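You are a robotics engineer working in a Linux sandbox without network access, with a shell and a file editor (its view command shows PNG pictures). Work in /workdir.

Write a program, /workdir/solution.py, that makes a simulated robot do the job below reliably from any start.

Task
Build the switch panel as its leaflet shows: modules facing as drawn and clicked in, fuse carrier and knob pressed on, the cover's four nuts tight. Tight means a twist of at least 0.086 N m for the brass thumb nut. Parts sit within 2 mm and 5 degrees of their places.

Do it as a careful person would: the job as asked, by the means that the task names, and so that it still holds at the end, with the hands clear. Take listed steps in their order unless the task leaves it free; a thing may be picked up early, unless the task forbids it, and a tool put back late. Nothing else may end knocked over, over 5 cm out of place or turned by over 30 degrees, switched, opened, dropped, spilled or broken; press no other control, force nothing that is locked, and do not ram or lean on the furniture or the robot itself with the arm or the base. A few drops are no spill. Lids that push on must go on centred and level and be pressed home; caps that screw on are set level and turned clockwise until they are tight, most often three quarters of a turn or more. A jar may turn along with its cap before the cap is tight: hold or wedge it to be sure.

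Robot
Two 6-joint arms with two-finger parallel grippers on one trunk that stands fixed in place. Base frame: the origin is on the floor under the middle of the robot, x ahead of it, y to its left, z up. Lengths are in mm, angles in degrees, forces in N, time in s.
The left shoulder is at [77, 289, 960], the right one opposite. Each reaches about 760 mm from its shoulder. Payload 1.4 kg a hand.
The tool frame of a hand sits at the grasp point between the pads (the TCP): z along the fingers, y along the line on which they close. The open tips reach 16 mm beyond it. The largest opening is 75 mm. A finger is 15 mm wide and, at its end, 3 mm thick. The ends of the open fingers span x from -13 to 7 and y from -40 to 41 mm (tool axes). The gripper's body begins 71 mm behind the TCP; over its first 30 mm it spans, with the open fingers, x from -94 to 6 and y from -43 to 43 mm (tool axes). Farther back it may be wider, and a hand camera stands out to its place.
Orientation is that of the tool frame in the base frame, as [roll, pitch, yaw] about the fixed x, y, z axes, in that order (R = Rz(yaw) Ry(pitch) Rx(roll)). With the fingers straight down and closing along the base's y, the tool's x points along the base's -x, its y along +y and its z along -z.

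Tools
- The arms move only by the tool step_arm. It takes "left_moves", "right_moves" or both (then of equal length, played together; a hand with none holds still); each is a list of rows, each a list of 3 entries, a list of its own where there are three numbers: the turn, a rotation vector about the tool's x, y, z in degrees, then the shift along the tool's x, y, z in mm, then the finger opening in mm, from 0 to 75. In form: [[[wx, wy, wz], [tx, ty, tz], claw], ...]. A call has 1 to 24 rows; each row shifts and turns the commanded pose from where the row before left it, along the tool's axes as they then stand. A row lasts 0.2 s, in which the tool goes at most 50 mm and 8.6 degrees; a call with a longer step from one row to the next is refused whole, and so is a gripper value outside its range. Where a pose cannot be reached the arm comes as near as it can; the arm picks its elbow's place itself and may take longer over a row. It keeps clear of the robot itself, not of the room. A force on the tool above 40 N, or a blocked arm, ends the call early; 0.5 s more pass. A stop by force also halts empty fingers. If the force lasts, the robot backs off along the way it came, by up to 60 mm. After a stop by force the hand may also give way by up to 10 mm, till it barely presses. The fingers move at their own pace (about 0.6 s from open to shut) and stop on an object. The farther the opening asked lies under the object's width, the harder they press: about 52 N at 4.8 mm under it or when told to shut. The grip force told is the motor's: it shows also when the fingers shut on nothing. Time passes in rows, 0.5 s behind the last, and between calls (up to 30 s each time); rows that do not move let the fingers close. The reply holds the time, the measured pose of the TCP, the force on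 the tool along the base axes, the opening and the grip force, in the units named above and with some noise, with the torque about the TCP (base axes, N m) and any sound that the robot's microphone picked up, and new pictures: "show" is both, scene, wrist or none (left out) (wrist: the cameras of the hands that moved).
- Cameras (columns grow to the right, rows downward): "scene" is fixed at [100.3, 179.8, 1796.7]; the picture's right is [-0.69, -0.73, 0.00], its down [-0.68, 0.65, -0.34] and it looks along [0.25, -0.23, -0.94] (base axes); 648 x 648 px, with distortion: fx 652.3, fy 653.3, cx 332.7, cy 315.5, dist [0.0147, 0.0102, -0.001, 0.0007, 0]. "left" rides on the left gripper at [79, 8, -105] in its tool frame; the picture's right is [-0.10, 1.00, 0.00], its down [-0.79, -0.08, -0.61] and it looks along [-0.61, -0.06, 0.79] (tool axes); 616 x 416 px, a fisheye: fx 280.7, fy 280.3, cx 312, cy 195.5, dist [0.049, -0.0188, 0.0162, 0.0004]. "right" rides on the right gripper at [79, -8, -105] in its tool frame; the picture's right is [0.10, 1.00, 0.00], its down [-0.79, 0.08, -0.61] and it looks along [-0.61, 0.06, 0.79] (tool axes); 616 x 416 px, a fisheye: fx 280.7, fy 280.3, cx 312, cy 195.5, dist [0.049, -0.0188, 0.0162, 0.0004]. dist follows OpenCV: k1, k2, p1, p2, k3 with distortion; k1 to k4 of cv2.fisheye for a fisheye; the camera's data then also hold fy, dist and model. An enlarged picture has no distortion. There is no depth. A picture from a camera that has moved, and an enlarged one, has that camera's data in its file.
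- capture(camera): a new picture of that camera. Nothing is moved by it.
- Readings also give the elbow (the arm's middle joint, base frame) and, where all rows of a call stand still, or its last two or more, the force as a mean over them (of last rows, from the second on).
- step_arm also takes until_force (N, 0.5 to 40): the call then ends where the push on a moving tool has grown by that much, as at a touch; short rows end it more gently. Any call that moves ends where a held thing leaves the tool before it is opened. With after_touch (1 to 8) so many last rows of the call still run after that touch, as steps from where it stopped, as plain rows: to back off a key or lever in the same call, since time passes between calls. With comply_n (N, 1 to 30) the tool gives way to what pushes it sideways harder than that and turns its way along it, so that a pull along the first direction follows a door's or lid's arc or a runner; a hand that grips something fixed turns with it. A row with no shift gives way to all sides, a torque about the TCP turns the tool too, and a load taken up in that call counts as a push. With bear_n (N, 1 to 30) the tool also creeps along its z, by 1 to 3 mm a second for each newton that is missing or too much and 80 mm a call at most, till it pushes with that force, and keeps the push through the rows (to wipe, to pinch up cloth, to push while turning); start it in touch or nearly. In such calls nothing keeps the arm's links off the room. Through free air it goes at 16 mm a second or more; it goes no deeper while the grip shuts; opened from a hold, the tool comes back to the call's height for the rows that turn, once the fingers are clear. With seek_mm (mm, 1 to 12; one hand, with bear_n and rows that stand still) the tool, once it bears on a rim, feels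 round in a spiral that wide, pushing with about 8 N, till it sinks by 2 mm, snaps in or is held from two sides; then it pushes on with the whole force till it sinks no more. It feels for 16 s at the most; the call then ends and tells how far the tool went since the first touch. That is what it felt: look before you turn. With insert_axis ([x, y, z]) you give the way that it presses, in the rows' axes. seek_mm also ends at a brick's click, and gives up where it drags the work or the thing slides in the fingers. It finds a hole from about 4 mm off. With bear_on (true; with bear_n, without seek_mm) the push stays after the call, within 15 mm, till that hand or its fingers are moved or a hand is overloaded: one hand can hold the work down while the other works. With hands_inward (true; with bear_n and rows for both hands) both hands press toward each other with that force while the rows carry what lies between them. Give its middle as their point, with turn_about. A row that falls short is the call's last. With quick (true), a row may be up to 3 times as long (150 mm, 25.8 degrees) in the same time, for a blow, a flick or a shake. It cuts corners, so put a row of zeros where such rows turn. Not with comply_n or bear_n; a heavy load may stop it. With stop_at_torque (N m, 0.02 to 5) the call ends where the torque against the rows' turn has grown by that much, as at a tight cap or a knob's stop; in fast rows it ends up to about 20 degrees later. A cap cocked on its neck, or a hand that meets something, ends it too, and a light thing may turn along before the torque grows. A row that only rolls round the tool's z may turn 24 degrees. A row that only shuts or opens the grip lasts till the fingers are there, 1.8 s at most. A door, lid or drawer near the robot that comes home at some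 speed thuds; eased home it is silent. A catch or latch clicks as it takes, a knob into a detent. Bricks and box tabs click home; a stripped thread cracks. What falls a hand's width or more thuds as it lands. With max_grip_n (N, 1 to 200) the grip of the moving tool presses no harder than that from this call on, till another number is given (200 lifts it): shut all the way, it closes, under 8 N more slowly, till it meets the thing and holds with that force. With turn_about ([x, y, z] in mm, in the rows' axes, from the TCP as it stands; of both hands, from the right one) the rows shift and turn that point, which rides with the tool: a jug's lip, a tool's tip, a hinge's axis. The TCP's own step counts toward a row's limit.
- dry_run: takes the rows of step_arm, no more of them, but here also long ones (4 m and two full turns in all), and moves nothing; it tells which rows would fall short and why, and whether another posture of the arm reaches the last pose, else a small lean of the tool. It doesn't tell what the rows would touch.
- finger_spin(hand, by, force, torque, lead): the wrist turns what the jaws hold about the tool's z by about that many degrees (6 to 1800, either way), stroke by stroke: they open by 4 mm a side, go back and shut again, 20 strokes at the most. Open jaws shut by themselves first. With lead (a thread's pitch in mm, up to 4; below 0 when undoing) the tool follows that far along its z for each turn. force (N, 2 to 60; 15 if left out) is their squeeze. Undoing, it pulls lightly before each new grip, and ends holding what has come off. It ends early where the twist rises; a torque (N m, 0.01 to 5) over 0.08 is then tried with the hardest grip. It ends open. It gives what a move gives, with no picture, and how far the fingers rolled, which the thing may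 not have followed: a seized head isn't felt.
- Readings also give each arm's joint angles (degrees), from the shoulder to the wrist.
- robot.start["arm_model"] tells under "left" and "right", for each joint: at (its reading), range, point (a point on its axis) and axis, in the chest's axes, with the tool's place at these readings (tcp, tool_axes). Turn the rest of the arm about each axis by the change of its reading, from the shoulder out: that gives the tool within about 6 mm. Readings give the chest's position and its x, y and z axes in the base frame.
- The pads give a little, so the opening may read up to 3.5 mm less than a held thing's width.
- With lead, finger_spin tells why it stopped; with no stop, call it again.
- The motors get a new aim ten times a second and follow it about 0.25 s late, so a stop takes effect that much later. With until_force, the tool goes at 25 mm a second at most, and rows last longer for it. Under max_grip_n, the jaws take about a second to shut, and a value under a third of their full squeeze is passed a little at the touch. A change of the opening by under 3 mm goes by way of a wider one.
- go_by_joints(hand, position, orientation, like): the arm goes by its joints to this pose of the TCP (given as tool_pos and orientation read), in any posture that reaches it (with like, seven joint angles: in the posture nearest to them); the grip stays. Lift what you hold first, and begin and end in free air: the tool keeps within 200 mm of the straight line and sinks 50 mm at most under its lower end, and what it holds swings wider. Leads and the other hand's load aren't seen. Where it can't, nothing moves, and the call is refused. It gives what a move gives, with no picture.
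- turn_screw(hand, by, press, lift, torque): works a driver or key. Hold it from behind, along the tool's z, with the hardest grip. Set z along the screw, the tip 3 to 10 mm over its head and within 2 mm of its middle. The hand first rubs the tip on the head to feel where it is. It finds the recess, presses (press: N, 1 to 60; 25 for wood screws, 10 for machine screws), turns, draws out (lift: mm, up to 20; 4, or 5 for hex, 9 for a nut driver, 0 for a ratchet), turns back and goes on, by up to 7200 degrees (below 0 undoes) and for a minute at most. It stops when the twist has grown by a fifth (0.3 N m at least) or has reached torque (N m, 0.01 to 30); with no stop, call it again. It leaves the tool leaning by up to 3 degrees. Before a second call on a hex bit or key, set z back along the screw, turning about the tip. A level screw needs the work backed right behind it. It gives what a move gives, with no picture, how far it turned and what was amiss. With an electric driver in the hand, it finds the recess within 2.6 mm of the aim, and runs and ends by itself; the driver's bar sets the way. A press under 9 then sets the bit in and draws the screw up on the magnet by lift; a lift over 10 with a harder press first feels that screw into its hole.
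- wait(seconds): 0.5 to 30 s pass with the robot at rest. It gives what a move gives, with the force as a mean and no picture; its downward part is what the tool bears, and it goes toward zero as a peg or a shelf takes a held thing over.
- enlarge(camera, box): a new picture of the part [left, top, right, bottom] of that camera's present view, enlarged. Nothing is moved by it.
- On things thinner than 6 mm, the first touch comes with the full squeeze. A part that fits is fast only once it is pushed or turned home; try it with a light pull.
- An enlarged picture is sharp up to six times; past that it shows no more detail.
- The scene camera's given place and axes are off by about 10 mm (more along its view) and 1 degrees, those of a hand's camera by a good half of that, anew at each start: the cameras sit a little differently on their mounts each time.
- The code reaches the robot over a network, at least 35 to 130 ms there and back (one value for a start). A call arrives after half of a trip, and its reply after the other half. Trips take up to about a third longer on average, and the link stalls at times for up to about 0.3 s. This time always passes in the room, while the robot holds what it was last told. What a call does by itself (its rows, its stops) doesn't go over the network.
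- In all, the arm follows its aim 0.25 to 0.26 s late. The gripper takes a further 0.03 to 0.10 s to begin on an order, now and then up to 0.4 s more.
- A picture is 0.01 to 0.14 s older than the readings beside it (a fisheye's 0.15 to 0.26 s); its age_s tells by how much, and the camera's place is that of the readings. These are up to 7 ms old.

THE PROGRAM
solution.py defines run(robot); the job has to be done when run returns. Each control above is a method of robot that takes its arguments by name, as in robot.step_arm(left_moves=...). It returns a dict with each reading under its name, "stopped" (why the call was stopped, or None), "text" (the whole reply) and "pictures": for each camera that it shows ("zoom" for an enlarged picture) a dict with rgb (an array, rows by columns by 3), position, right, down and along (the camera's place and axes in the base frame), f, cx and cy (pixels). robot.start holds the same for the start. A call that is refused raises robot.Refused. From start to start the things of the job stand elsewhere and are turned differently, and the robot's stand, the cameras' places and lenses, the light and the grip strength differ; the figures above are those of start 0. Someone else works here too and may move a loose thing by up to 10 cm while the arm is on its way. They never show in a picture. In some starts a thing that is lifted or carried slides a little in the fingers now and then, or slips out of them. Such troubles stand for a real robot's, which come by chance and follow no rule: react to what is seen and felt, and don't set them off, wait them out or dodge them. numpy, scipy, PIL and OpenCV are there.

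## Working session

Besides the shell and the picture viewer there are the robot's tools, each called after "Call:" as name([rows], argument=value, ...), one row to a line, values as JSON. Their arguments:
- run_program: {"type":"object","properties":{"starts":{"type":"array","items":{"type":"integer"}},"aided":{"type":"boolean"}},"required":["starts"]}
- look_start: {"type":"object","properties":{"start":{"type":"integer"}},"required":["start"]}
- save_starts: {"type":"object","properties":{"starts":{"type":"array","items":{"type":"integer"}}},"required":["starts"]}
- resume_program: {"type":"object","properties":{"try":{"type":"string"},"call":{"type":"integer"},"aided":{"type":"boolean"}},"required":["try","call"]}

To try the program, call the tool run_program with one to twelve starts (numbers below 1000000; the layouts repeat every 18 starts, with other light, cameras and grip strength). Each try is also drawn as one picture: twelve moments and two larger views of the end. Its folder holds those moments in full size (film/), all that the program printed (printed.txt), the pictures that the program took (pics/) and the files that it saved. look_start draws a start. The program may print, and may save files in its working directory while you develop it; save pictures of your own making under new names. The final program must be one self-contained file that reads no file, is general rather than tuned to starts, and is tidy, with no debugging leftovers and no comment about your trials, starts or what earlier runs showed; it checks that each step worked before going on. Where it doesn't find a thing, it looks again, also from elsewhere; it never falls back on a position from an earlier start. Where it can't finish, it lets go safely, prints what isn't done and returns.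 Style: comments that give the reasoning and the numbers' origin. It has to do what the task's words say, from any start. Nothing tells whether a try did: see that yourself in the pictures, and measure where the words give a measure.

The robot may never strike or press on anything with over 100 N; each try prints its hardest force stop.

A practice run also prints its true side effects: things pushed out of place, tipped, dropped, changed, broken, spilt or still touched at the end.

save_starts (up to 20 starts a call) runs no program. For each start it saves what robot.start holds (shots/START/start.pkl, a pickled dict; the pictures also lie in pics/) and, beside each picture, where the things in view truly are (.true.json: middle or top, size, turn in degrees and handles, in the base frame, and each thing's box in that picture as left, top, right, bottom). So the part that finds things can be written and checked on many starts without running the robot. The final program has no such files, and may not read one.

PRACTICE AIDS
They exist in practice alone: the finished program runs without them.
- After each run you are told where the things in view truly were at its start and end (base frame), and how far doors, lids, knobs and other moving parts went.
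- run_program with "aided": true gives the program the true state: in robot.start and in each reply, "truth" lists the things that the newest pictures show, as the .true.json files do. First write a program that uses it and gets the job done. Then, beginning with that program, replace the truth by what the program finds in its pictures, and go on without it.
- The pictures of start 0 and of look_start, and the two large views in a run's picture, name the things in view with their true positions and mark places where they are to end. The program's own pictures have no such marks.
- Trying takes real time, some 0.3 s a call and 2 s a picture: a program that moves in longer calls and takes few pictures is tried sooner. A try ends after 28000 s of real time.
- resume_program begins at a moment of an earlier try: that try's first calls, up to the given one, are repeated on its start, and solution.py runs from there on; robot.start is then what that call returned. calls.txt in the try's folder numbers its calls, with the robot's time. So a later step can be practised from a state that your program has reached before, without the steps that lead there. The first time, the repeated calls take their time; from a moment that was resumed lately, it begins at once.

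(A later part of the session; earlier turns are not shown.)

```bash
cut -c1-190 /tmp/ident.txt | awk '{ok=0} {print}' | sed -E "s/[()',]//g; s/  +/ /g" | awk '{ if ($0 ~ /(nut \| \[nut 0\.[89]|socket \| \[socket 0\.[89]|rocker \| \[rocker 0\.[89])/) n++; else print } END {print n, "good ones hidden"}' | head -60
```

```text
15_19 11 [496. 278.] none | [nut 0.92 knob 0.1 rocker 0.06] dyaw -4 [0.95 0.93 1. 1. 0.54] slant 36 3.5
15_19 15 [312. -28.] lamp | [lamp 0.84 rocker 0.47 rocker 0.14] dyaw 0 [0.88 0.96 0.97 1. 0.37] slant 37 3.2
15_19 17 [ 344. -154.] dimmer | [dimmer 0.95 dimmer 0.13 socket 0.1] dyaw 0 [0.98 0.98 0.98 1. 0.82] slant 28 2.8
15_19 19 [306. -26.] lamp | [lamp 0.95 rocker 0.35 carrier 0.11] dyaw -1 [0.98 0.96 0.99 1. 0.42] slant 43 3.1
15_19 22 [ 372. -328.] usb | [usb 0.86 usb 0.32 usb 0.25] dyaw 0 [0.9 0.99 0.96 1. 0.05] slant 18 3.1
15_19 23 [ 376. -352.] usb | [usb 0.87 usb 0.31 usb 0.28] dyaw 0 [0.91 0.99 0.96 1. 0.05] slant 21 3.5
15_19 24 [ 440. -280.] knob | [knob 0.9 nut 0.08 rocker 0.04] dyaw 0 [0.97 0.96 0.95 1. 0.29] slant 29 3.2
15_19 26 [ 584. -280.] carrier | [carrier 0.93 knob 0.18 fuse base 0.05] dyaw -1 [0.97 0.97 0.97 1. 0. ] slant 37 3.2
15_19 29 [ 640. -180.] rocker | [rocker 0.77 rocker 0.13 dimmer 0.08] dyaw 0 [0.88 0.78 1. 1. 0.58] slant 48 3.3
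15_19 31 [ 582. -168.] fuse base | [dimmer 0.12 dimmer 0.12 dimmer 0.1] dyaw 89 [0.86 0.98 0.89 1. 0.37] slant 46 3.9
15_19 34 [374. 306.] none | [nut 0.9 knob 0.17 carrier 0.04] dyaw -1 [0.94 0.92 1. 1. 0. ] slant 14 3.6
15_19 40 [ 582. -166.] fuse base | [rocker 0.4 fuse base 0.14 socket 0.09] dyaw 1 [0.79 0.78 0.89 1. 0.31] slant 49 2.6
15_19 42 [ 582. -166.] fuse base | [socket 0.17 socket 0.14 socket 0.12] dyaw 90 [0.87 0.91 0.98 1. 0.42] slant 37 3.9
15_19 44 [ 550. -438.] none | [usb 0.09 usb 0.05 usb 0.05] dyaw -120 [0.34 0.1 0.98 0.82 0. ] slant 37 3.8
15_19 46 [ 550. -438.] none | [fuse base 0.09 usb 0.07 usb 0.06] dyaw 149 [0.35 0.11 0.99 0.79 0. ] slant 35 3.3
15_19 48 [ 550. -438.] none | [usb 0.06 usb 0.05 fuse base 0.05] dyaw 150 [0.29 0.05 0.96 0.91 0. ] slant 33 4.7
15_19 51 [ 368. -332.] usb | [usb 0.91 usb 0.35 usb 0.32] dyaw 0 [0.95 0.99 0.97 1. 0.04] slant 30 4.3
15_19 53 [ 586. -170.] fuse base | [rocker 0.2 dimmer 0.14 dimmer 0.1] dyaw 0 [0.85 0.98 0.96 1. 0.42] slant 39 2.7
15_19 57 [ 590. -162.] fuse base | [rocker 0.34 dimmer 0.14 socket 0.12] dyaw 1 [0.83 0.96 0.96 1. 0.37] slant 44 3.3
15_19 59 [288. 282.] none | [nut 0.9 knob 0.12 fuse base 0.02] dyaw -5 [0.94 0.92 1. 1. 0. ] slant 15 2.7
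15_19 61 [ 384. -346.] usb | [usb 0.88 usb 0.33 usb 0.25] dyaw 0 [0.92 0.99 0.97 1. 0. ] slant 16 2.9
15_19 62 [ 364. -330.] usb | [usb 0.89 usb 0.33 usb 0.26] dyaw 0 [0.92 0.99 0.97 1. 0. ] slant 12 2.3
15_19 63 [ 384. -320.] usb | [usb 0.89 usb 0.29 usb 0.26] dyaw 0 [0.92 0.99 0.97 1. 0. ] slant 16 2.8
15_19 64 [ 340. -438.] none | [usb 0.02 usb 0.01 usb 0.01] dyaw 72 [0.24 0.16 0.99 0.2 0. ] slant 21 2.2
15_19 67 [ 396. -440.] none | [knob 0.0 nut 0.0 fuse base 0.0] dyaw 72 [0.05 0.08 1. 0.05 0. ] slant 31 2.2
15_19 71 [ 496. -446.] none | [fuse base 0.0 lamp 0.0 rocker 0.0] dyaw 99 [0.14 0.07 0.99 0. 0. ] slant 35 2.4
15_19 80 [ 550. -438.] none | [usb 0.1 fuse base 0.06 usb 0.03] dyaw -120 [0.37 0.1 0.98 0.84 0. ] slant 43 2.5
15_19 85 [ 498. -442.] none | [fuse base 0.0 lamp 0.0 rocker 0.0] dyaw 91 [0.17 0.04 0.99 0. 0. ] slant 37 2.3
15_19 86 [ 552. -440.] none | [fuse base 0.08 usb 0.05 usb 0.05] dyaw 59 [0.35 0.07 0.99 0.94 0. ] slant 45 3.1
15_19 89 [ 340. -436.] none | [nut 0.05 knob 0.05 fuse base 0.02] dyaw 73 [0.16 0.16 0.93 0.91 0. ] slant 14 2.2
15_19 90 [ 382. -346.] usb | [usb 0.88 usb 0.33 usb 0.23] dyaw 0 [0.93 0.99 0.96 1. 0.04] slant 24 2.6
15_19 91 [ 374. -322.] usb | [usb 0.94 usb 0.34 usb 0.23] dyaw 0 [0.98 0.99 0.96 1. 0.04] slant 25 2.9
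15_19 95 [ 554. -442.] none | [usb 0.07 usb 0.06 fuse base 0.06] dyaw -120 [0.31 0.07 0.93 0.9 0. ] slant 43 2.6
15_19 97 [ 550. -438.] none | [knob 0.04 fuse base 0.03 usb 0.03] dyaw 60 [0.15 0.12 0.95 0.88 0. ] slant 33 2.5
15_19 110 [ 366. -332.] usb | [usb 0.91 usb 0.33 usb 0.19] dyaw 0 [0.94 0.99 0.97 1. 0.03] slant 12 2.5
15_19 113 [ 584. -166.] fuse base | [socket 0.15 socket 0.13 socket 0.12] dyaw 0 [0.84 0.8 0.97 1. 0.43] slant 36 2.8
15_19 119 [ 374. -344.] usb | [usb 0.94 usb 0.34 usb 0.32] dyaw 0 [0.98 0.99 0.97 1. 0.01] slant 29 2.8
15_19 120 [ 370. -316.] usb | [usb 0.13 fuse base 0.07 usb 0.06] dyaw 1 [0.37 0.17 0.85 1. 0.01] slant 33 2.7
15_19 124 [ 374. -332.] usb | [usb 0.8 usb 0.36 usb 0.35] dyaw -1 [0.92 0.8 0.98 1. 0. ] slant 32 3.0
15_19 130 [ 376. -334.] usb | [usb 0.9 usb 0.3 usb 0.28] dyaw 0 [0.93 0.99 0.98 1. 0. ] slant 16 3.0
15_19 143 [ 378. -344.] usb | [usb 0.95 usb 0.33 usb 0.31] dyaw -1 [0.98 0.99 0.97 1. 0. ] slant 37 3.2
15_19 161 [ 366. -330.] usb | [usb 0.95 usb 0.33 usb 0.29] dyaw 0 [0.99 0.99 0.97 1. 0.04] slant 20 3.6
15_19 162 [ 392. -348.] usb | [usb 0.95 usb 0.22 usb 0.22] dyaw 0 [0.99 0.99 0.97 1. 0.04] slant 25 2.9
15_19 164 [ 582. -170.] fuse base | [rocker 0.26 socket 0.15 socket 0.15] dyaw 0 [0.84 0.98 0.96 1. 0.52] slant 33 3.7
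15_19 166 [ 584. -168.] fuse base | [socket 0.07 socket 0.06 socket 0.06] dyaw 89 [0.9 0.98 0.96 1. 0.52] slant 36 3.3
15_19 174 [ 376. -336.] usb | [usb 0.91 usb 0.37 usb 0.35] dyaw 0 [0.95 0.99 0.97 1. 0. ] slant 11 3.5
15_22 11 [538. 242.] none | [nut 0.91 knob 0.21 fuse base 0.03] dyaw 0 [0.95 0.93 1. 1. 0.56] slant 35 3.7
15_22 15 [ 534. -162.] lamp | [lamp 0.91 rocker 0.54 rocker 0.16] dyaw 1 [0.96 0.96 0.97 1. 0.61] slant 35 3.7
15_22 16 [ 500. -268.] dimmer | [dimmer 0.96 socket 0.11 rocker 0.11] dyaw 0 [0.99 0.98 0.99 1. 0.78] slant 28 3.3
15_22 17 [ 598. -182.] knob | [knob 0.91 nut 0.15 fuse base 0.1] dyaw 0 [0.97 0.96 0.95 1. 0.24] slant 43 3.5
15_22 20 [ 548. -370.] carrier | [carrier 0.92 knob 0.11 fuse base 0.04] dyaw 0 [0.99 0.99 0.94 1. 0. ] slant 37 3.1
15_22 21 [ 436. -484.] none | [usb 0.03 usb 0.02 usb 0.01] dyaw 86 [0.27 0.17 0.96 0.29 0. ] slant 30 3.5
15_22 24 [ 660. -228.] usb | [usb 0.88 usb 0.36 usb 0.32] dyaw 0 [0.9 0.99 0.99 1. 0. ] slant 47 3.9
15_22 26 [ 686. -214.] none | [usb 0.17 usb 0.07 usb 0.06] dyaw 1 [0.34 0.43 0.75 1. 0.04] slant 46 3.8
15_22 27 [ 654. -220.] usb | [usb 0.94 usb 0.43 usb 0.26] dyaw 0 [0.99 0.96 0.97 1. 0.03] slant 41 4.2
15_22 31 [438. 218.] none | [nut 0.89 knob 0.2 fuse base 0.04] dyaw 0 [0.93 0.92 1. 1. 0.02] slant 18 4.7
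15_22 35 [ 662. -224.] usb | [usb 0.88 usb 0.43 usb 0.28] dyaw 0 [0.95 0.93 0.96 1. 0.03] slant 42 4.0
15_22 40 [ 652. -228.] usb | [usb 0.87 usb 0.42 usb 0.37] dyaw 0 [0.96 0.86 0.98 1. 0.01] slant 48 4.1
15_22 43 [ 674. -224.] usb | [usb 0.88 usb 0.38 usb 0.33] dyaw 0 [0.9 0.99 0.98 1. 0. ] slant 50 3.8
15_22 46 [ 666. -236.] usb | [usb 0.84 usb 0.38 usb 0.37] dyaw 0 [0.86 0.99 0.99 1. 0. ] slant 52 3.8
```

```bash
cd /workdir/dev; wc -l src/*.py hooks.py tests/*.py; cat src/a_geom.py src/b_arm.py
```

```text
   80 src/a_geom.py
  183 src/b_arm.py
  195 src/c_vision.py
  216 src/d_models.py
  271 src/e_scene.py
  153 src/f_find.py
  160 src/g_plan.py
  138 src/g_take.py
  143 src/h_look.py
  125 src/i_handle.py
   22 src/j_job.py
   45 hooks.py
   19 tests/common.py
    8 tests/look.py
   42 tests/p1.py
   13 tests/p2.py
   31 tests/servo.py
   15 tests/survey.py
 1859 total
import dataclasses
import functools
import itertools

import cv2
import numpy as np
from scipy.spatial import ConvexHull
from scipy.spatial.transform import Rotation

# ----------------------------------------------------------------------------------------------
# Poses (4 x 4 matrices; mm and degrees throughout)
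# ----------------------------------------------------------------------------------------------

DOWN = np.diag([-1.0, 1.0, -1.0])  # the tool's axes with the fingers down, closing along y


def turn(axis, degrees):
    """Rotation about the axis 'x', 'y' or 'z'."""
    c, s = np.cos(np.radians(degrees)), np.sin(np.radians(degrees))
    return np.array({"x": [[1, 0, 0], [0, c, -s], [0, s, c]],
                     "y": [[c, 0, s], [0, 1, 0], [-s, 0, c]],
                     "z": [[c, -s, 0], [s, c, 0], [0, 0, 1]]}[axis])


def rotvec(R):
    return np.degrees(cv2.Rodrigues(np.ascontiguousarray(R[:3, :3]))[0][:, 0])


def from_rotvec(w):
    return cv2.Rodrigues(np.radians(np.asarray(w, float)))[0]


def pose(R=None, p=(0, 0, 0)):
    T = np.eye(4)
    if R is not None:
        T[:3, :3] = R
    T[:3, 3] = p
    return T


def shift(x=0.0, y=0.0, z=0.0):
    return pose(p=(x, y, z))


def flat(x, y, z, yaw):
    """An upright pose."""
    return pose(turn("z", yaw), (x, y, z))


def inv(T):
    return pose(T[:3, :3].T, -T[:3, :3].T @ T[:3, 3])


def apply(T, points):
    return np.asarray(points, float) @ T[:3, :3].T + T[:3, 3]


def twist(T):
    """A pose as six numbers: shift, then rotation vector."""
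    return np.r_[T[:3, 3], rotvec(T)]


def untwist(v):
    return pose(from_rotvec(v[3:]), v[:3])


def yaw_of(T):
    return np.degrees(np.arctan2(T[1, 0] - T[0, 1], T[0, 0] + T[1, 1]))


def tilt_of(T):
    return np.degrees(np.arccos(np.clip(T[2, 2], -1, 1)))


def wrap(angle, period=360.0):
    return (angle + period / 2) % period - period / 2


def unit(v):
    return v / (np.linalg.norm(v, axis=-1, keepdims=True) + 1e-12)
# ----------------------------------------------------------------------------------------------
# The arms
# ----------------------------------------------------------------------------------------------

# Six joints (the readings' third angle is a dummy): shoulder turn, shoulder lift, elbow, wrist
# pitch, wrist swing, roll. Ranges and link lengths are those of robot.start["arm_model"].
JOINT_LOW = np.array([-148.0, -88, 20, -88, 2, -118])  # the elbow is kept short of straight (14)
JOINT_HIGH = np.array([173.0, 118, 175, 88, 178, 118])
UPPER_ARM, FOREARM, WRIST, HAND = 264.0, np.array([245.0, 0, 60]), 74.0, np.array([-44, 0, -166.3])
# How far a moving joint trails its aim (friction), and how far the link trails the motor (play).
FRICTION = np.array([0.4, 1.2, 0.7, 0.5, 0.6, 0.65])
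PLAY = np.array([0.22, 0.0, 0.0, 0.5, 0.3, 0.85])
STIFFNESS = np.array([80.0, 80, 80, 10, 10, 10])  # N m a radian, from pressing on the table


def turns(axis, degrees):
    """Poses that turn about the axis 0, 1 or 2, for an array of angles."""
    a = np.radians(degrees)
    T = np.zeros(np.shape(a) + (4, 4))
    i, j = (axis + 1) % 3, (axis + 2) % 3
    T[..., axis, axis] = T[..., 3, 3] = 1
    T[..., i, i] = T[..., j, j] = np.cos(a)
    T[..., j, i] = np.sin(a)
    T[..., i, j] = -T[..., j, i]
    return T


def links(sign, q):
    """Poses of elbow, wrist pitch, wrist swing and tool; sign is 1 for the right arm, -1 for the left."""
    q = np.moveaxis(np.asarray(q, float), -1, 0)
    upper = shift(60, -300 * sign, 960) @ turns(2, sign * q[0]) @ shift(20) @ turns(1, q[1])
    elbow = upper @ shift(z=UPPER_ARM) @ turns(1, q[2] - 90)
    pitch = elbow @ shift(*FOREARM) @ turns(1, q[3] - 90)
    swing = pitch @ shift(z=-WRIST) @ turns(0, -sign * (q[4] - 90))
    return elbow, pitch, swing, swing @ turns(2, -sign * q[5]) @ pose(DOWN, HAND)


def forward(sign, q):
    return links(sign, q)[-1]


def backward(sign, T):
    """Joint angles for tool poses; NaN where the arm is too short."""
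    R = T[..., :3, :3] @ DOWN
    wrist = T[..., :3, 3] - R @ HAND - [60, -300 * sign, 960]
    azimuth = np.degrees(np.arctan2(wrist[..., 1], wrist[..., 0]))
    M = turns(2, -azimuth)[..., :3, :3] @ R
    pitch = np.arctan2(M[..., 0, 2], M[..., 2, 2])
    swing = np.degrees(np.arcsin(np.clip(M[..., 1, 2], -1, 1)))
    roll = np.degrees(np.arctan2(M[..., 1, 0], M[..., 1, 1]))
    out = np.hypot(wrist[..., 0], wrist[..., 1]) - 20 + WRIST * np.sin(pitch)
    up = wrist[..., 2] + WRIST * np.cos(pitch)
    lower = np.linalg.norm(FOREARM)
    cos = (out ** 2 + up ** 2 - UPPER_ARM ** 2 - lower ** 2) / (2 * UPPER_ARM * lower)
    bend = np.arccos(np.where(np.abs(cos) < 1, cos, np.nan))
    lift = np.degrees(np.arctan2(out, up) - np.arctan2(lower * np.sin(bend), UPPER_ARM + lower * np.cos(bend)))
    elbow = np.degrees(bend + np.arctan2(FOREARM[2], FOREARM[0]))
    return np.stack([sign * azimuth, lift, elbow, np.degrees(pitch) - lift - elbow + 180,
                     90 + sign * swing, -sign * roll], -1)


def spare(q):
    """Degrees left to the nearest joint limit (negative beyond it)."""
    return np.nan_to_num(np.minimum(q - JOINT_LOW, JOINT_HIGH - q).min(-1), nan=-99.0)


def jacobian(sign, q):
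    """Shift (mm) and turn (degrees) of the tool, in the base's axes, for a degree of each joint."""
    T = forward(sign, q + np.r_[np.zeros((1, 6)), 0.01 * np.eye(6)])
    S = T[1:, :3, :3] @ T[0, :3, :3].T
    return 100 * np.c_[T[1:, :3, 3] - T[0, :3, 3], np.degrees(S[:, [2, 0, 1], [1, 2, 0]])].T


class Trouble(Exception):
    """A step did not work out; the caller may try it again in another way."""


class Arm:
    """Drives one arm in terms of its joint readings.

    The rows of step_arm add up on the commanded pose, so the joint angles of that pose (the aim)
    are kept here. A joint comes to rest short of its aim by its friction; that lag is learnt for
    both directions and added to the aim.
    """

    def __init__(self, robot, side):
        self.robot, self.side, self.sign = robot, side, 1 if side == "right" else -1
        self.note(robot.start)
        self.lose_step()
        self.claw, self.heard = min(75.0, self.width), ""
        self.sense = np.zeros(6)  # at which end of its play each joint stands
        self.lag = {1: FRICTION.copy(), -1: -FRICTION}

    def note(self, reply):
        def reading(name):
            return np.array(reply[f"{self.side}_{name}"], float)

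        self.reply, self.force = reply, reading("wrist_force")
        self.width, self.squeeze = float(reading("grip_width")), float(reading("grasp_force"))
        # The angles are rounded to 0.1 degrees; the tool's position tells them more finely.
        q = np.delete(reading("joint angles"), 2)
        J = jacobian(self.sign, q)[:3]
        self.q = q + J.T @ np.linalg.solve(J @ J.T + 4 * np.eye(3), reading("tool_pos") - forward(self.sign, q)[:3, 3])

    def lose_step(self):
        """The commanded pose now lies somewhere near where the arm stands."""
        self.aim, self.goal, self.way, self.in_step = self.q.copy(), self.q.copy(), np.zeros(6), False

    def fall_in_step(self):
        """Make the commanded pose known again; only go_by_joints sets it outright. For free air."""
        if self.in_step:
            return
        q = np.clip(self.q, JOINT_LOW + 1, JOINT_HIGH - 1)
        T = forward(self.sign, q)
        try:
            self.note(self.robot.go_by_joints(
                hand=self.side, position=T[:3, 3].tolist(), like=np.insert(q, 2, 0).tolist(),
                orientation=Rotation.from_matrix(T[:3, :3]).as_euler("xyz", degrees=True).tolist()))
            self.aim, self.in_step = q, True
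        except self.robot.Refused:
            pass

    def play(self, aims, pace=1.0, **options):
        """Lead the aim through these joint angles; pace is the share of the longest row allowed."""
        steps, last = [], self.aim
        for aim in np.clip(aims, JOINT_LOW - [0, 0, 4, 0, 0, 0], JOINT_HIGH):
            for count in itertools.count(1):
                between = np.linspace(last, aim, count + 1)
                T = forward(self.sign, between)
                rows = np.array([twist(inv(a) @ b) for a, b in zip(T, T[1:])])
                if (np.linalg.norm(rows.reshape(-1, 2, 3), axis=2) < pace * np.array([48, 8.3])).all():
                    break
            steps += zip(between[1:], rows)
            last = aim
        for first in range(0, len(steps), 24):
            part = steps[first:first + 24]
            rows = [[row[3:].tolist(), row[:3].tolist(), self.claw] for _, row in part]
            self.note(self.robot.step_arm(**{self.side + "_moves": rows}, **options))
            self.aim = part[-1][0]
            self.heard += self.reply["text"]
            if self.reply["stopped"]:
                self.lose_step()
                raise Trouble(f"the {self.side} arm was stopped: {self.reply['stopped']}")

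    def lead(self):
        return np.where(self.way > 0, self.lag[1], self.lag[-1]) * np.abs(self.way)

    def follow(self, path, pace=1.0, **options):
        """Go through these joint readings, each joint aimed ahead by its lag."""
        if np.isnan(path).any():
            raise Trouble(f"a path is out of the {self.side} arm's reach")
        aims = []
        for q in path:
            step = q - self.goal
            way = np.where(np.abs(step) > 0.06, np.sign(step), self.way)
            if (way != self.way).any():  # take up the friction first, so that all joints start together
                self.way = way
                aims.append(self.goal + self.lead())
            self.goal, self.sense = q, np.clip(self.sense + step / (PLAY + 0.1), -1, 1)
            aims.append(q + self.lead())
        self.play(aims, pace, **options)
        # The robot does not follow toward its own body or past its reach, and forgets that part of the way.
        if (np.abs(self.q - self.goal) > FRICTION + 2.5).any():
            log("OUT OF STEP", self.q - self.goal, self.reply["text"][:300])  #DEV
            self.lose_step()
            raise Trouble(f"the {self.side} arm fell short")

    def learn(self, share=0.7):
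        """After a free move: what the joints fell short by is added to their lag."""
        lag = np.clip((self.lead() + share * (self.goal - self.q)) * self.way, -0.2, 2 * FRICTION + 0.5)
        for way in (1, -1):
            self.lag[way] = np.where(self.way == way, way * lag, self.lag[way])

    def push(self, force, rows=3):
        """Bear on what the tool touches with this force (N, base axes), by aiming the joints past it."""
        torque = jacobian(self.sign, self.q)[:3].T @ force * np.degrees(1e-3)
        self.way = np.where(np.abs(torque) > 0.1, np.sign(torque), self.way)
        self.play(np.linspace(self.aim, self.goal + self.lead() + np.degrees(torque / STIFFNESS), rows + 1)[1:])

    def set_claw(self, opening, **options):
        if abs(opening - self.claw) > 0.5:
            self.claw = float(np.clip(opening, 0, 75))
            self.play([self.aim] * 2, **options)
```

```bash
cd /workdir/dev; cat src/c_vision.py src/d_models.py
```

```text
# ----------------------------------------------------------------------------------------------
# Pictures, and fitting a model's edges to them
# ----------------------------------------------------------------------------------------------

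class Picture:
    """A picture with its lens. Points are given in the camera's axes (right, down, along)."""

    def __init__(self, data):
        self.rgb = np.asarray(data["rgb"])[..., :3]
        self.f = np.array([data["f"], data.get("fy", data["f"])], float)
        self.c = np.array([data["cx"], data["cy"]], float)
        self.dist = data["dist"] if data.get("model") == "fisheye" else None
        self.told = pose(Rotation.from_matrix(np.array([data["right"], data["down"], data["along"]]).T).as_matrix(),
                         data["position"])
        self.smooth = cv2.GaussianBlur(self.rgb.astype(np.float32), (0, 0), 0.8)

    def project(self, X):
        X = np.asarray(X, float)
        if self.dist is None:
            return X[..., :2] / np.maximum(X[..., 2:], 1e-3) * self.f + self.c
        r = np.hypot(X[..., 0], X[..., 1])[..., None] + 1e-9
        a = np.arctan2(r, X[..., 2:])
        k, a2 = self.dist, a * a
        return X[..., :2] / r * a * (1 + a2 * (k[0] + a2 * (k[1] + a2 * (k[2] + a2 * k[3])))) * self.f + self.c

    def inside(self, uv, margin=3):
        h, w = self.rgb.shape[:2]
        ok = (uv[..., 0] > margin) & (uv[..., 0] < w - 1 - margin) & (uv[..., 1] > margin) & (uv[..., 1] < h - 1 - margin)
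        if self.dist is not None:  # the fisheye's corners are black
            ok &= np.linalg.norm(uv - self.c, axis=-1) < 1.08 * self.f[0]
        return ok

    def sample(self, uv):
        """Colours at a 2-D array of pixel positions."""
        uv = uv.astype(np.float32)
        return cv2.remap(self.smooth, uv[..., 0], uv[..., 1], cv2.INTER_LINEAR, borderMode=cv2.BORDER_REPLICATE)


def hidden(points, eye, planes, margin=0.0):
    """Which points lie behind a convex solid (rows n, d with n.x + d < 0 inside) seen from eye."""
    a = planes[:, :3] @ eye + planes[:, 3] - margin
    b = (points - eye) @ planes[:, :3].T
    t = -a / np.where(np.abs(b) < 1e-9, 1e-9, b)
    enter = np.where(b < 0, t, 0).max(axis=1)
    leave = np.where(b >= 0, t, 1).min(axis=1)
    return enter < np.minimum(leave, 1)


def moved_solid(T, planes, margin=0.0):
    """A convex solid put at pose T and grown by a margin."""
    n = planes[:, :3] @ T[:3, :3].T
    return np.c_[n, planes[:, 3] - n @ T[:3, 3] - margin]


def thinned(items, most):
    return items[np.linspace(0, len(items) - 1, min(len(items), most)).astype(int)]


def visible_edges(model, T, picture, screens=(), most=450):
    """The model's edge samples in view at pose T (in the camera's axes).

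    Gives points, tangents and outward directions in the model's axes, the colour step that is
    expected across each, and which are details. Screens are solids (camera's axes) in the way.
    """
    e = model.edges
    eye = inv(T)[:3, 3]
    view = unit(eye - e["point"])
    a, b = (e["n1"] * view).sum(1), (e["n2"] * view).sum(1)
    rim = (np.maximum(a, b) > 0.05) & (np.minimum(a, b) <= 0.0)
    crease = (np.minimum(a, b) > 0.12) & e["crease"]
    out = unit(np.cross(e["tangent"], view))
    out *= np.sign((out * e["out"]).sum(1))[:, None]
    # A rounded edge shows its outline one radius off the axis of the rounding.
    point = e["point"] + out * e["radius"][:, None]
    keep = np.flatnonzero(rim | crease)
    X = apply(T, point[keep])
    keep = thinned(keep[(X[:, 2] > 20) & picture.inside(picture.project(X))], 3 * most)
    for k, planes in enumerate(model.solids):
        keep = keep[(e["solid"][keep] == k) | ~hidden(point[keep], eye, planes, -0.2)]
    for planes in screens:
        keep = keep[~hidden(apply(T, point[keep]), np.zeros(3), planes)]
    keep = thinned(keep, most)
    step = np.where(rim[:, None], e["rim_step"], e["crease_step"])
    return point[keep], e["tangent"][keep], out[keep], step[keep], e["detail"][keep]


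def edge_normals(picture, T, point, tangent, out):
    """Pixel positions, outward unit normals in the picture, and pixels per mm."""
    X = apply(T, point)
    uv = picture.project(X)
    along = unit(picture.project(X + 0.1 * tangent @ T[:3, :3].T) - uv)
    normal = np.c_[-along[:, 1], along[:, 0]]
    across = ((picture.project(X + 0.1 * out @ T[:3, :3].T) - uv) * normal).sum(1) / 0.1
    return uv, normal * np.sign(across)[:, None], np.abs(across)


def edge_responses(picture, uv, normal, step, span):
    """How much the picture looks like the expected edge at each pixel offset along the normal."""
    offsets = np.arange(-span - 1, span + 2)
    along = np.c_[normal[:, 1], -normal[:, 0]]
    line = uv[:, None] + offsets[None, :, None] * normal[:, None]
    profile = sum(picture.sample(line + k * along[:, None]) for k in (-1.5, 0, 1.5)) / 3
    # Relative to the local brightness, so that light and shade count alike.
    slope = (profile[:, :-2] - profile[:, 2:]) / (profile[:, 1:-1].mean(2, keepdims=True) + 25)
    signed = (slope * step[:, None]).sum(2)
    return np.where(step.any(1)[:, None], np.maximum(signed, 0), np.linalg.norm(slope, axis=2))


def edge_peaks(response, count=3, least=0.045):
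    """Sub-pixel offsets and strengths of each row's strongest peaks."""
    a, b, c = response[:, :-2], response[:, 1:-1], response[:, 2:]
    height = np.where((b >= a) & (b > c) & (b > least), b, 0)
    best = np.argsort(-height, axis=1)[:, :count]
    a, b, c, height = (np.take_along_axis(m, best, 1) for m in (a, b, c, height))
    offset = best + 1 - response.shape[1] // 2 + np.clip(0.5 * (a - c) / np.minimum(a - 2 * b + c, -1e-6), -0.5, 0.5)
    return offset, np.where(height > 0.3 * height[:, :1], height, 0)


def pixel_jacobian(picture, T, point, normal):
    """Change of each point's offset along its normal with a twist of the model about its origin."""
    X = apply(T, point)
    uv = picture.project(X)
    g = np.stack([((picture.project(X + 0.05 * T[:3, k]) - uv) * normal).sum(1) / 0.05 for k in range(3)], 1)
    return np.c_[g, np.radians(np.cross(point, g))]


class Fit:
    """A model's pose T in the camera's axes, with the share and number of edge samples found.

    details is the share found of the marks that tell kinds and turns apart. info and gradient are
    the normal equations that the picture alone gives at T.
    """

    def __init__(self, T, share=0.0, count=0, details=0.0, info=None, gradient=None):
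        self.T, self.share, self.count, self.details, self.info, self.gradient = T, share, count, details, info, gradient


def fit_edges(model, T, picture, spread, screens=(), spans=(4.0, 2.0, 1.0, 0.6), prior=None):
    """Refine the pose T of a model by pulling its edges onto the picture's.

    spread: how far (6 numbers or a covariance, in the model's axes) it may lie from the prior pose.
    spans: how far (mm) to either side the edges are sought in each round.
    """
    spread = np.asarray(spread, float)
    pull = np.linalg.inv(spread) if spread.ndim == 2 else np.diag(spread ** -2.0)
    prior = T if prior is None else prior
    for span_mm in spans:
        point, tangent, out, step, detail = visible_edges(model, T, picture, screens)
        if len(point) < 12:
            return Fit(T)
        uv, normal, scale = edge_normals(picture, T, point, tangent, out)
        span = int(max(3, span_mm * np.median(scale)))
        offset, strength = edge_peaks(edge_responses(picture, uv, normal, step, span + 1))
        J = pixel_jacobian(picture, T, point, normal)
        # Neighbouring samples share their errors, so the picture counts as 40 samples at the most.
        worth = min(1.0, 40.0 / len(point))
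        for width in np.geomspace(max(span / 2, 1.0), max(span / 6, 0.6), 4):
            miss = offset - ((picture.project(apply(T, point)) - uv) * normal).sum(1)[:, None]
            liking = np.sqrt(np.minimum(strength, 0.5) / 0.5) / (1 + (miss / width) ** 2) ** 2
            pick = liking.argmax(1)[:, None]
            miss, weight = np.take_along_axis(miss, pick, 1)[:, 0], np.take_along_axis(liking, pick, 1)[:, 0]
            w = weight * worth / max(0.5, width / 2) ** 2
            info, gradient = J.T @ (J * w[:, None]), J.T @ (w * miss)
            change = np.linalg.solve(info + pull, gradient + pull @ twist(inv(T) @ prior))
            T = T @ untwist(change)
    found = (weight > 0) & (np.abs(miss) < np.maximum(1.3, 0.3 * scale))
    return Fit(T, found.mean(), found.sum(), found[detail].sum() / (detail.sum() + 1), info, gradient - info @ change)


def scan(model, poses, picture, axes, reach, screens=(), keep=2):
    """Slide each of the poses along two axes (camera's axes) by up to reach; the best few places."""
    grid = np.stack(np.meshgrid(*[np.linspace(-reach, reach, 21)] * 2), -1).reshape(-1, 2)
    found, slopes = [], None
    for T in poses:
        point, tangent, out, step, _ = visible_edges(model, T, picture, screens, 120)
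        if len(point) < 12:
            continue
        uv, normal, scale = edge_normals(picture, T, point, tangent, out)
        if slopes is None:  # blurred so that no edge falls between the grid's places
            blur = max(0.8, 0.06 * reach * np.median(scale))
            smooth = cv2.GaussianBlur(picture.rgb.astype(np.float32), (0, 0), blur)
            level = (smooth.mean(2, keepdims=True) + 25) * 8 / (2.5 * blur)
            slopes = [cv2.Sobel(smooth, -1, *order) / level for order in ((1, 0), (0, 1))]
        moves = np.array([picture.project(apply(T, point) + axis) - uv for axis in axes])
        where = (uv + np.einsum("ga,apc->gpc", grid, moves)).astype(np.float32)
        dx, dy = (cv2.remap(slope, where, None, cv2.INTER_LINEAR) for slope in slopes)
        nx, ny = normal.T[:, :, None].astype(np.float32)
        across, along = dx * nx + dy * ny, np.linalg.norm(dx * ny - dy * nx, axis=2)
        strength = np.where(step.any(1), -(across * step).sum(2), np.linalg.norm(across, axis=2))
        score = (np.maximum(strength - along, 0) / (np.abs(strength) + 0.15)).sum(1) / (len(point) + 10)
        for _ in range(keep):
            best = score.argmax()
            found.append((score[best], shift(*grid[best] @ axes) @ T))
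            score[np.linalg.norm(grid - grid[best], axis=1) < reach / 3] = -1
    return sorted(found, key=lambda entry: -entry[0])[:keep]
# ----------------------------------------------------------------------------------------------
# Shapes of the things (measured in enlarged pictures). A thing's origin is the middle of its
# underside; x runs to the right and y upward in the leaflet's drawing.
# ----------------------------------------------------------------------------------------------

# How the colour (red, green, blue) inside an edge differs from that outside.
BRIGHT, ANY = unit(np.ones(3)), np.zeros(3)
DARK = -BRIGHT
RED, WARM, BLUER = unit(np.array([[0.0, -1, -1], [1, 0, -1], [-0.4, 0, 1]]))
UP = np.array([0.0, 0, 1])


def rectangle(width, length, x=0.0, y=0.0):
    return np.array([[-width, -length], [width, -length], [width, length], [-width, length]]) / 2 + [x, y]


def circle(diameter, x=0.0, y=0.0, corners=24):
    a = np.arange(corners) * 2 * np.pi / corners
    return np.c_[np.cos(a), np.sin(a)] * diameter / 2 + [x, y]


def at(outline, z):
    return np.c_[outline, np.zeros(len(outline)) + z]


def hull(points):
    return np.unique(ConvexHull(points).equations.round(6), axis=0)


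class Model:
    """Edge samples for fitting, and the convex solids that hide what lies behind them."""

    VECTORS = ("tangent", "n1", "n2", "out")

    def __init__(self, spacing=1.5):
        self.spacing, self.edges, self.solids, self.corners, self.detail = spacing, {}, [], [], False

    @property
    def radius(self):
        return np.linalg.norm(self.edges["point"], axis=1).max()

    @property
    def height(self):
        return max(corners[:, 2].max() for corners in self.corners)

    def extend(self, edges):
        self.edges = {name: np.concatenate([self.edges[name], column]) if self.edges else column
                      for name, column in edges.items()}

    def line(self, a, b, n1, n2, out, rim_step, crease_step=None, radius=0.0, solid=-1):
        """An edge between faces with the normals n1 and n2. It shows as a rim where only one of
        them is in view, and (given a crease_step) as a crease where both are."""
        count = max(1, round(np.linalg.norm(b - a) / self.spacing))
        edge = dict(tangent=unit(b - a), n1=n1, n2=n2, out=out, rim_step=rim_step, crease=crease_step is not None,
                    crease_step=ANY if crease_step is None else crease_step, radius=radius, solid=solid, detail=self.detail)
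        self.extend({"point": a + np.outer((np.arange(count) + 0.5) / count, b - a),
                     **{name: np.array([value] * count) for name, value in edge.items()}})

    def mark(self, ring, step):
        """A patch of another colour on a face."""
        n = unit(np.cross(ring[1] - ring[0], ring[2] - ring[1]))
        for a, b in zip(ring, np.roll(ring, -1, 0)):
            self.line(a, b, n, n, np.cross(b - a, n), step, step)

    def solid(self, corners):
        self.solids.append(hull(corners))
        self.corners.append(corners)
        return len(self.solids) - 1

    def block(self, outline, low, high, step, radius=0.0, bottom=True, sides=True):
        """An upright prism whose edges are rounded by radius."""
        lo, hi = at(outline, low), at(outline, high)
        solid = self.solid(np.r_[lo, hi])
        up = unit(np.cross(hi[1] - hi[0], hi[2] - hi[1]))
        side = unit(np.cross(np.roll(lo, -1, 0) - lo, UP))
        before = np.roll(side, 1, 0)
        inward = -(side + before) / (1 + (side * before).sum(1))[:, None] * radius
        lo, hi = lo + inward + UP * radius, hi + inward - UP * radius
        for i, j in zip(range(len(lo)), np.roll(range(len(lo)), -1)):
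            self.line(hi[i], hi[j], up, side[i], up + side[i], step, None, radius, solid)
            if bottom:
                self.line(lo[i], lo[j], -UP, side[i], side[i] - UP, step, None, radius, solid)
            if sides:
                self.line(lo[i], hi[i], side[i], before[i], side[i] + before[i], step, None, radius, solid)

    def hole(self, outline, low, high, step, low_step=None, solid=0):
        """An opening through a solid; its lower rim counts only with a low_step."""
        hi = at(outline, high)
        for a, b in zip(hi, np.roll(hi, -1, 0)):
            wall = unit(np.cross(UP, b - a))
            self.line(a, b, UP, wall, UP + wall, step, solid=solid)
            if low_step is not None:
                drop = UP * (high - low)
                self.line(a - drop, b - drop, -UP, wall, wall - UP, low_step, solid=solid)

    def add(self, other, T):
        """Make another model, put at pose T, a part of this one."""
        edges = {name: column @ T[:3, :3].T if name in self.VECTORS else column for name, column in other.edges.items()}
        edges["point"] = apply(T, edges["point"])
        edges["solid"] = np.where(edges["solid"] < 0, -1, edges["solid"] + len(self.solids))
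        self.extend(edges)
        self.solids += [moved_solid(T, planes) for planes in other.solids]
        self.corners += [apply(T, corners) for corners in other.corners]


TABLE = 740.0  # height of the table's top
DECK = 49.0  # height of the base's deck
ROW, PITCH = 37.0, 22.5  # the two rows of slots lie this far off the middle; width of one place
STUDS = [(119.0 * a, 66.0 * b) for a, b in ((-1, -1), (1, 1), (1, -1), (-1, 1))]  # crosswise
STUD_HEIGHT, COVER_THICKNESS, COVER_REST, COVER_BAR = 12.0, 4.0, 12.0, 26.8
BODY, FLANGE = 20.0, 30.0  # a module's body ends, and its flange on top of it, at these heights
NARROW, WIDE, LENGTH = 21.7, 44.2, 45.0  # a flange's size

# The leaflet's steps 2 to 6: which module goes where on the deck.
LEAFLET = ([(kind, (place - 3.5) * PITCH, ROW) for place, kind in enumerate(["fuse base", "lamp"] + ["rocker"] * 4)]
           + [("dimmer", 3 * PITCH, ROW)]
           + [(kind, (2 * place - 3) * PITCH, -ROW) for place, kind in enumerate(["usb"] + ["socket"] * 3)])
WIDTH = {"fuse base": NARROW, "lamp": NARROW, "rocker": NARROW, "dimmer": WIDE, "usb": WIDE, "socket": WIDE}

GREY = ("usb", "fuse base")  # the other modules are white
# The turn after which a thing is the same again; 0 for the round ones.
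SYMMETRY = {"rocker": 360, "dimmer": 360, "usb": 360, "socket": 360, "base": 360, "knob": 0, "nut": 0,
            "fuse base": 180, "lamp": 180, "carrier": 180, "cover": 180}


def base_model():
    model = Model(4.0)
    model.block(rectangle(270, 165), DECK - 4, DECK, ANY, bottom=False, sides=False)
    for kind, x, y in LEAFLET:
        model.hole(rectangle(WIDTH[kind] - 2.4, 38.8, x, y), DECK - 4, DECK, BLUER, -WARM)
    model.solid(np.r_[at(rectangle(268, 163), 0), at(rectangle(268, 163), DECK - 4.5)])
    model.spacing = 1.5
    for x, y in STUDS:
        model.block(circle(5, x, y, 12), DECK, DECK + STUD_HEIGHT, BRIGHT, bottom=False)
    return model


def cover_model():
    model = Model(4.0)
    model.block(rectangle(277.5, 173), 0, COVER_THICKNESS, WARM, sides=False)
    for y in (-ROW, ROW):
        model.hole(rectangle(181.5, 2 * ROW - COVER_BAR, 0, y), 0, COVER_THICKNESS, WARM, WARM)
    # The windows leave five bars to hide things; the plate as a whole does not.
    model.solids, model.corners = [], []
    model.edges["solid"][:] = -1
    for bar in [rectangle(48, 173, x, 0) for x in (-114.7, 114.7)] + [rectangle(182, 25.8, 0, y) for y in (-73.6, 0, 73.6)]:
        model.solid(np.r_[at(bar, 0.5), at(bar, COVER_THICKNESS - 0.5)])
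    return model


@functools.cache
def part_model(kind):
    model = Model()
    if kind == "carrier":
        model.block(rectangle(10, 22.4), 0, 9, ANY, bottom=False)
    elif kind == "knob":
        model.block(circle(23.8), 0, 15.2, DARK, 2.0)
    elif kind == "nut":
        model.block(circle(12), 0, 4, WARM)
    else:
        model.block(rectangle(WIDTH[kind], LENGTH), BODY, FLANGE, ANY if kind in GREY else BRIGHT, 0.2 if kind == "fuse base" else 1.1)
        model.block(rectangle(WIDTH[kind] - 3.2, 38), 1.5, BODY, DARK, bottom=False)
    model.detail = True
    if kind == "carrier":
        model.block(rectangle(16, 32), 9, 22, -WARM, 1.5)
    elif kind == "knob":
        model.mark(at(circle(15.7), 15.5), BRIGHT)
    elif kind == "nut":
        model.block(circle(19), 4, 14, WARM, 0.5)
        model.hole(circle(6, corners=12), 0, 14, ANY, solid=1)
    elif kind == "fuse base":
        model.mark(at(rectangle(9.8, 22.2), FLANGE), DARK)
    elif kind == "lamp":
        model.block(rectangle(14.5, 27.1), FLANGE - 2, FLANGE + 3, RED, 0.8, bottom=False, sides=False)
    elif kind == "rocker":
        key, mark = rectangle(17, 36), rectangle(12, 5, 0, -13)
        model.solid(np.r_[at(key, FLANGE), at(key, 33.2 - key[:, 1] / 9.5)])
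        model.mark(at(mark, 33.5 - mark[:, 1] / 9.5), RED)
    elif kind == "dimmer":
        model.solid(np.r_[at(circle(6, corners=8), FLANGE), at(circle(6, corners=8), FLANGE + 10)])
        for angle in np.radians([-120, -72, -24, 24, 72, 120]):
            model.mark(at(circle(2.1, 17.5 * np.sin(angle), 17.5 * np.cos(angle), 8), FLANGE), DARK)
    elif kind == "usb":
        model.mark(at(circle(3.4, 15.1, 16.2, 12), FLANGE), BRIGHT)
        for y in (4.2, -10.9):
            model.mark(at(rectangle(16.3, 8.3, 0, y), FLANGE), BRIGHT)
    elif kind == "socket":
        for diameter, x, y in ((8.2, 0, 10.5), (6, -9.5, -9.5), (6, 9.5, -9.5)):
            model.mark(at(circle(diameter, x, y, 14), FLANGE), DARK)
    return model


# The outline of one finger as its camera sees it (tool axes; y from the pad outward): up the
# slanting back edge, round the tip, and down the outside of the straight front.
FINGER_OUTLINE = np.array([[-43.3, 1.55, -26.8], [-8.1, -0.3, 13.85], [3.9, 0.15, 17.0], [5.45, 2.0, 16.2],
                           [5.15, 3.1, 15.0], [5.4, 7.6, -11.1], [5.7, 17.15, -34.6]])
# A finger's body in slices along the tool's z: (z, x of its back edge, thickness).
FINGER_SLICES = ((16.3, -5.0, 3.0), (-11.0, -33.0, 7.7), (-35.0, -58.0, 17.3), (-58.0, -75.0, 25.0))
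FINGER_FRONT, FINGER_TIP = 5.7, 16.3


def hand_models(opening):
    """The fingers' outline, and the solids of the fingers and the gripper's body."""
    outline, body = Model(), Model()
    front = np.array([1.0, 0, 0])
    for side in (-1, 1):
        mirror, apart = np.array([1, side, 1]), np.array([0, opening / 2, 0])
        points = (FINGER_OUTLINE + apart) * mirror
            outline.line(a, b, front, front, np.cross(b - a, [0.6, 0, -0.8]), ANY, ANY)
        slices = [(np.array([[x, y, z] for x in (back, FINGER_FRONT) for y in (-0.3, thickness)]) + apart) * mirror
                  for z, back, thickness in FINGER_SLICES]
        for a, b in zip(slices, slices[1:]):
            body.solid(np.r_[a, b])
    body.solid(np.r_[at(rectangle(108, 170, -42), -101), at(rectangle(108, 170, -42), -55)])
    return outline, body
```

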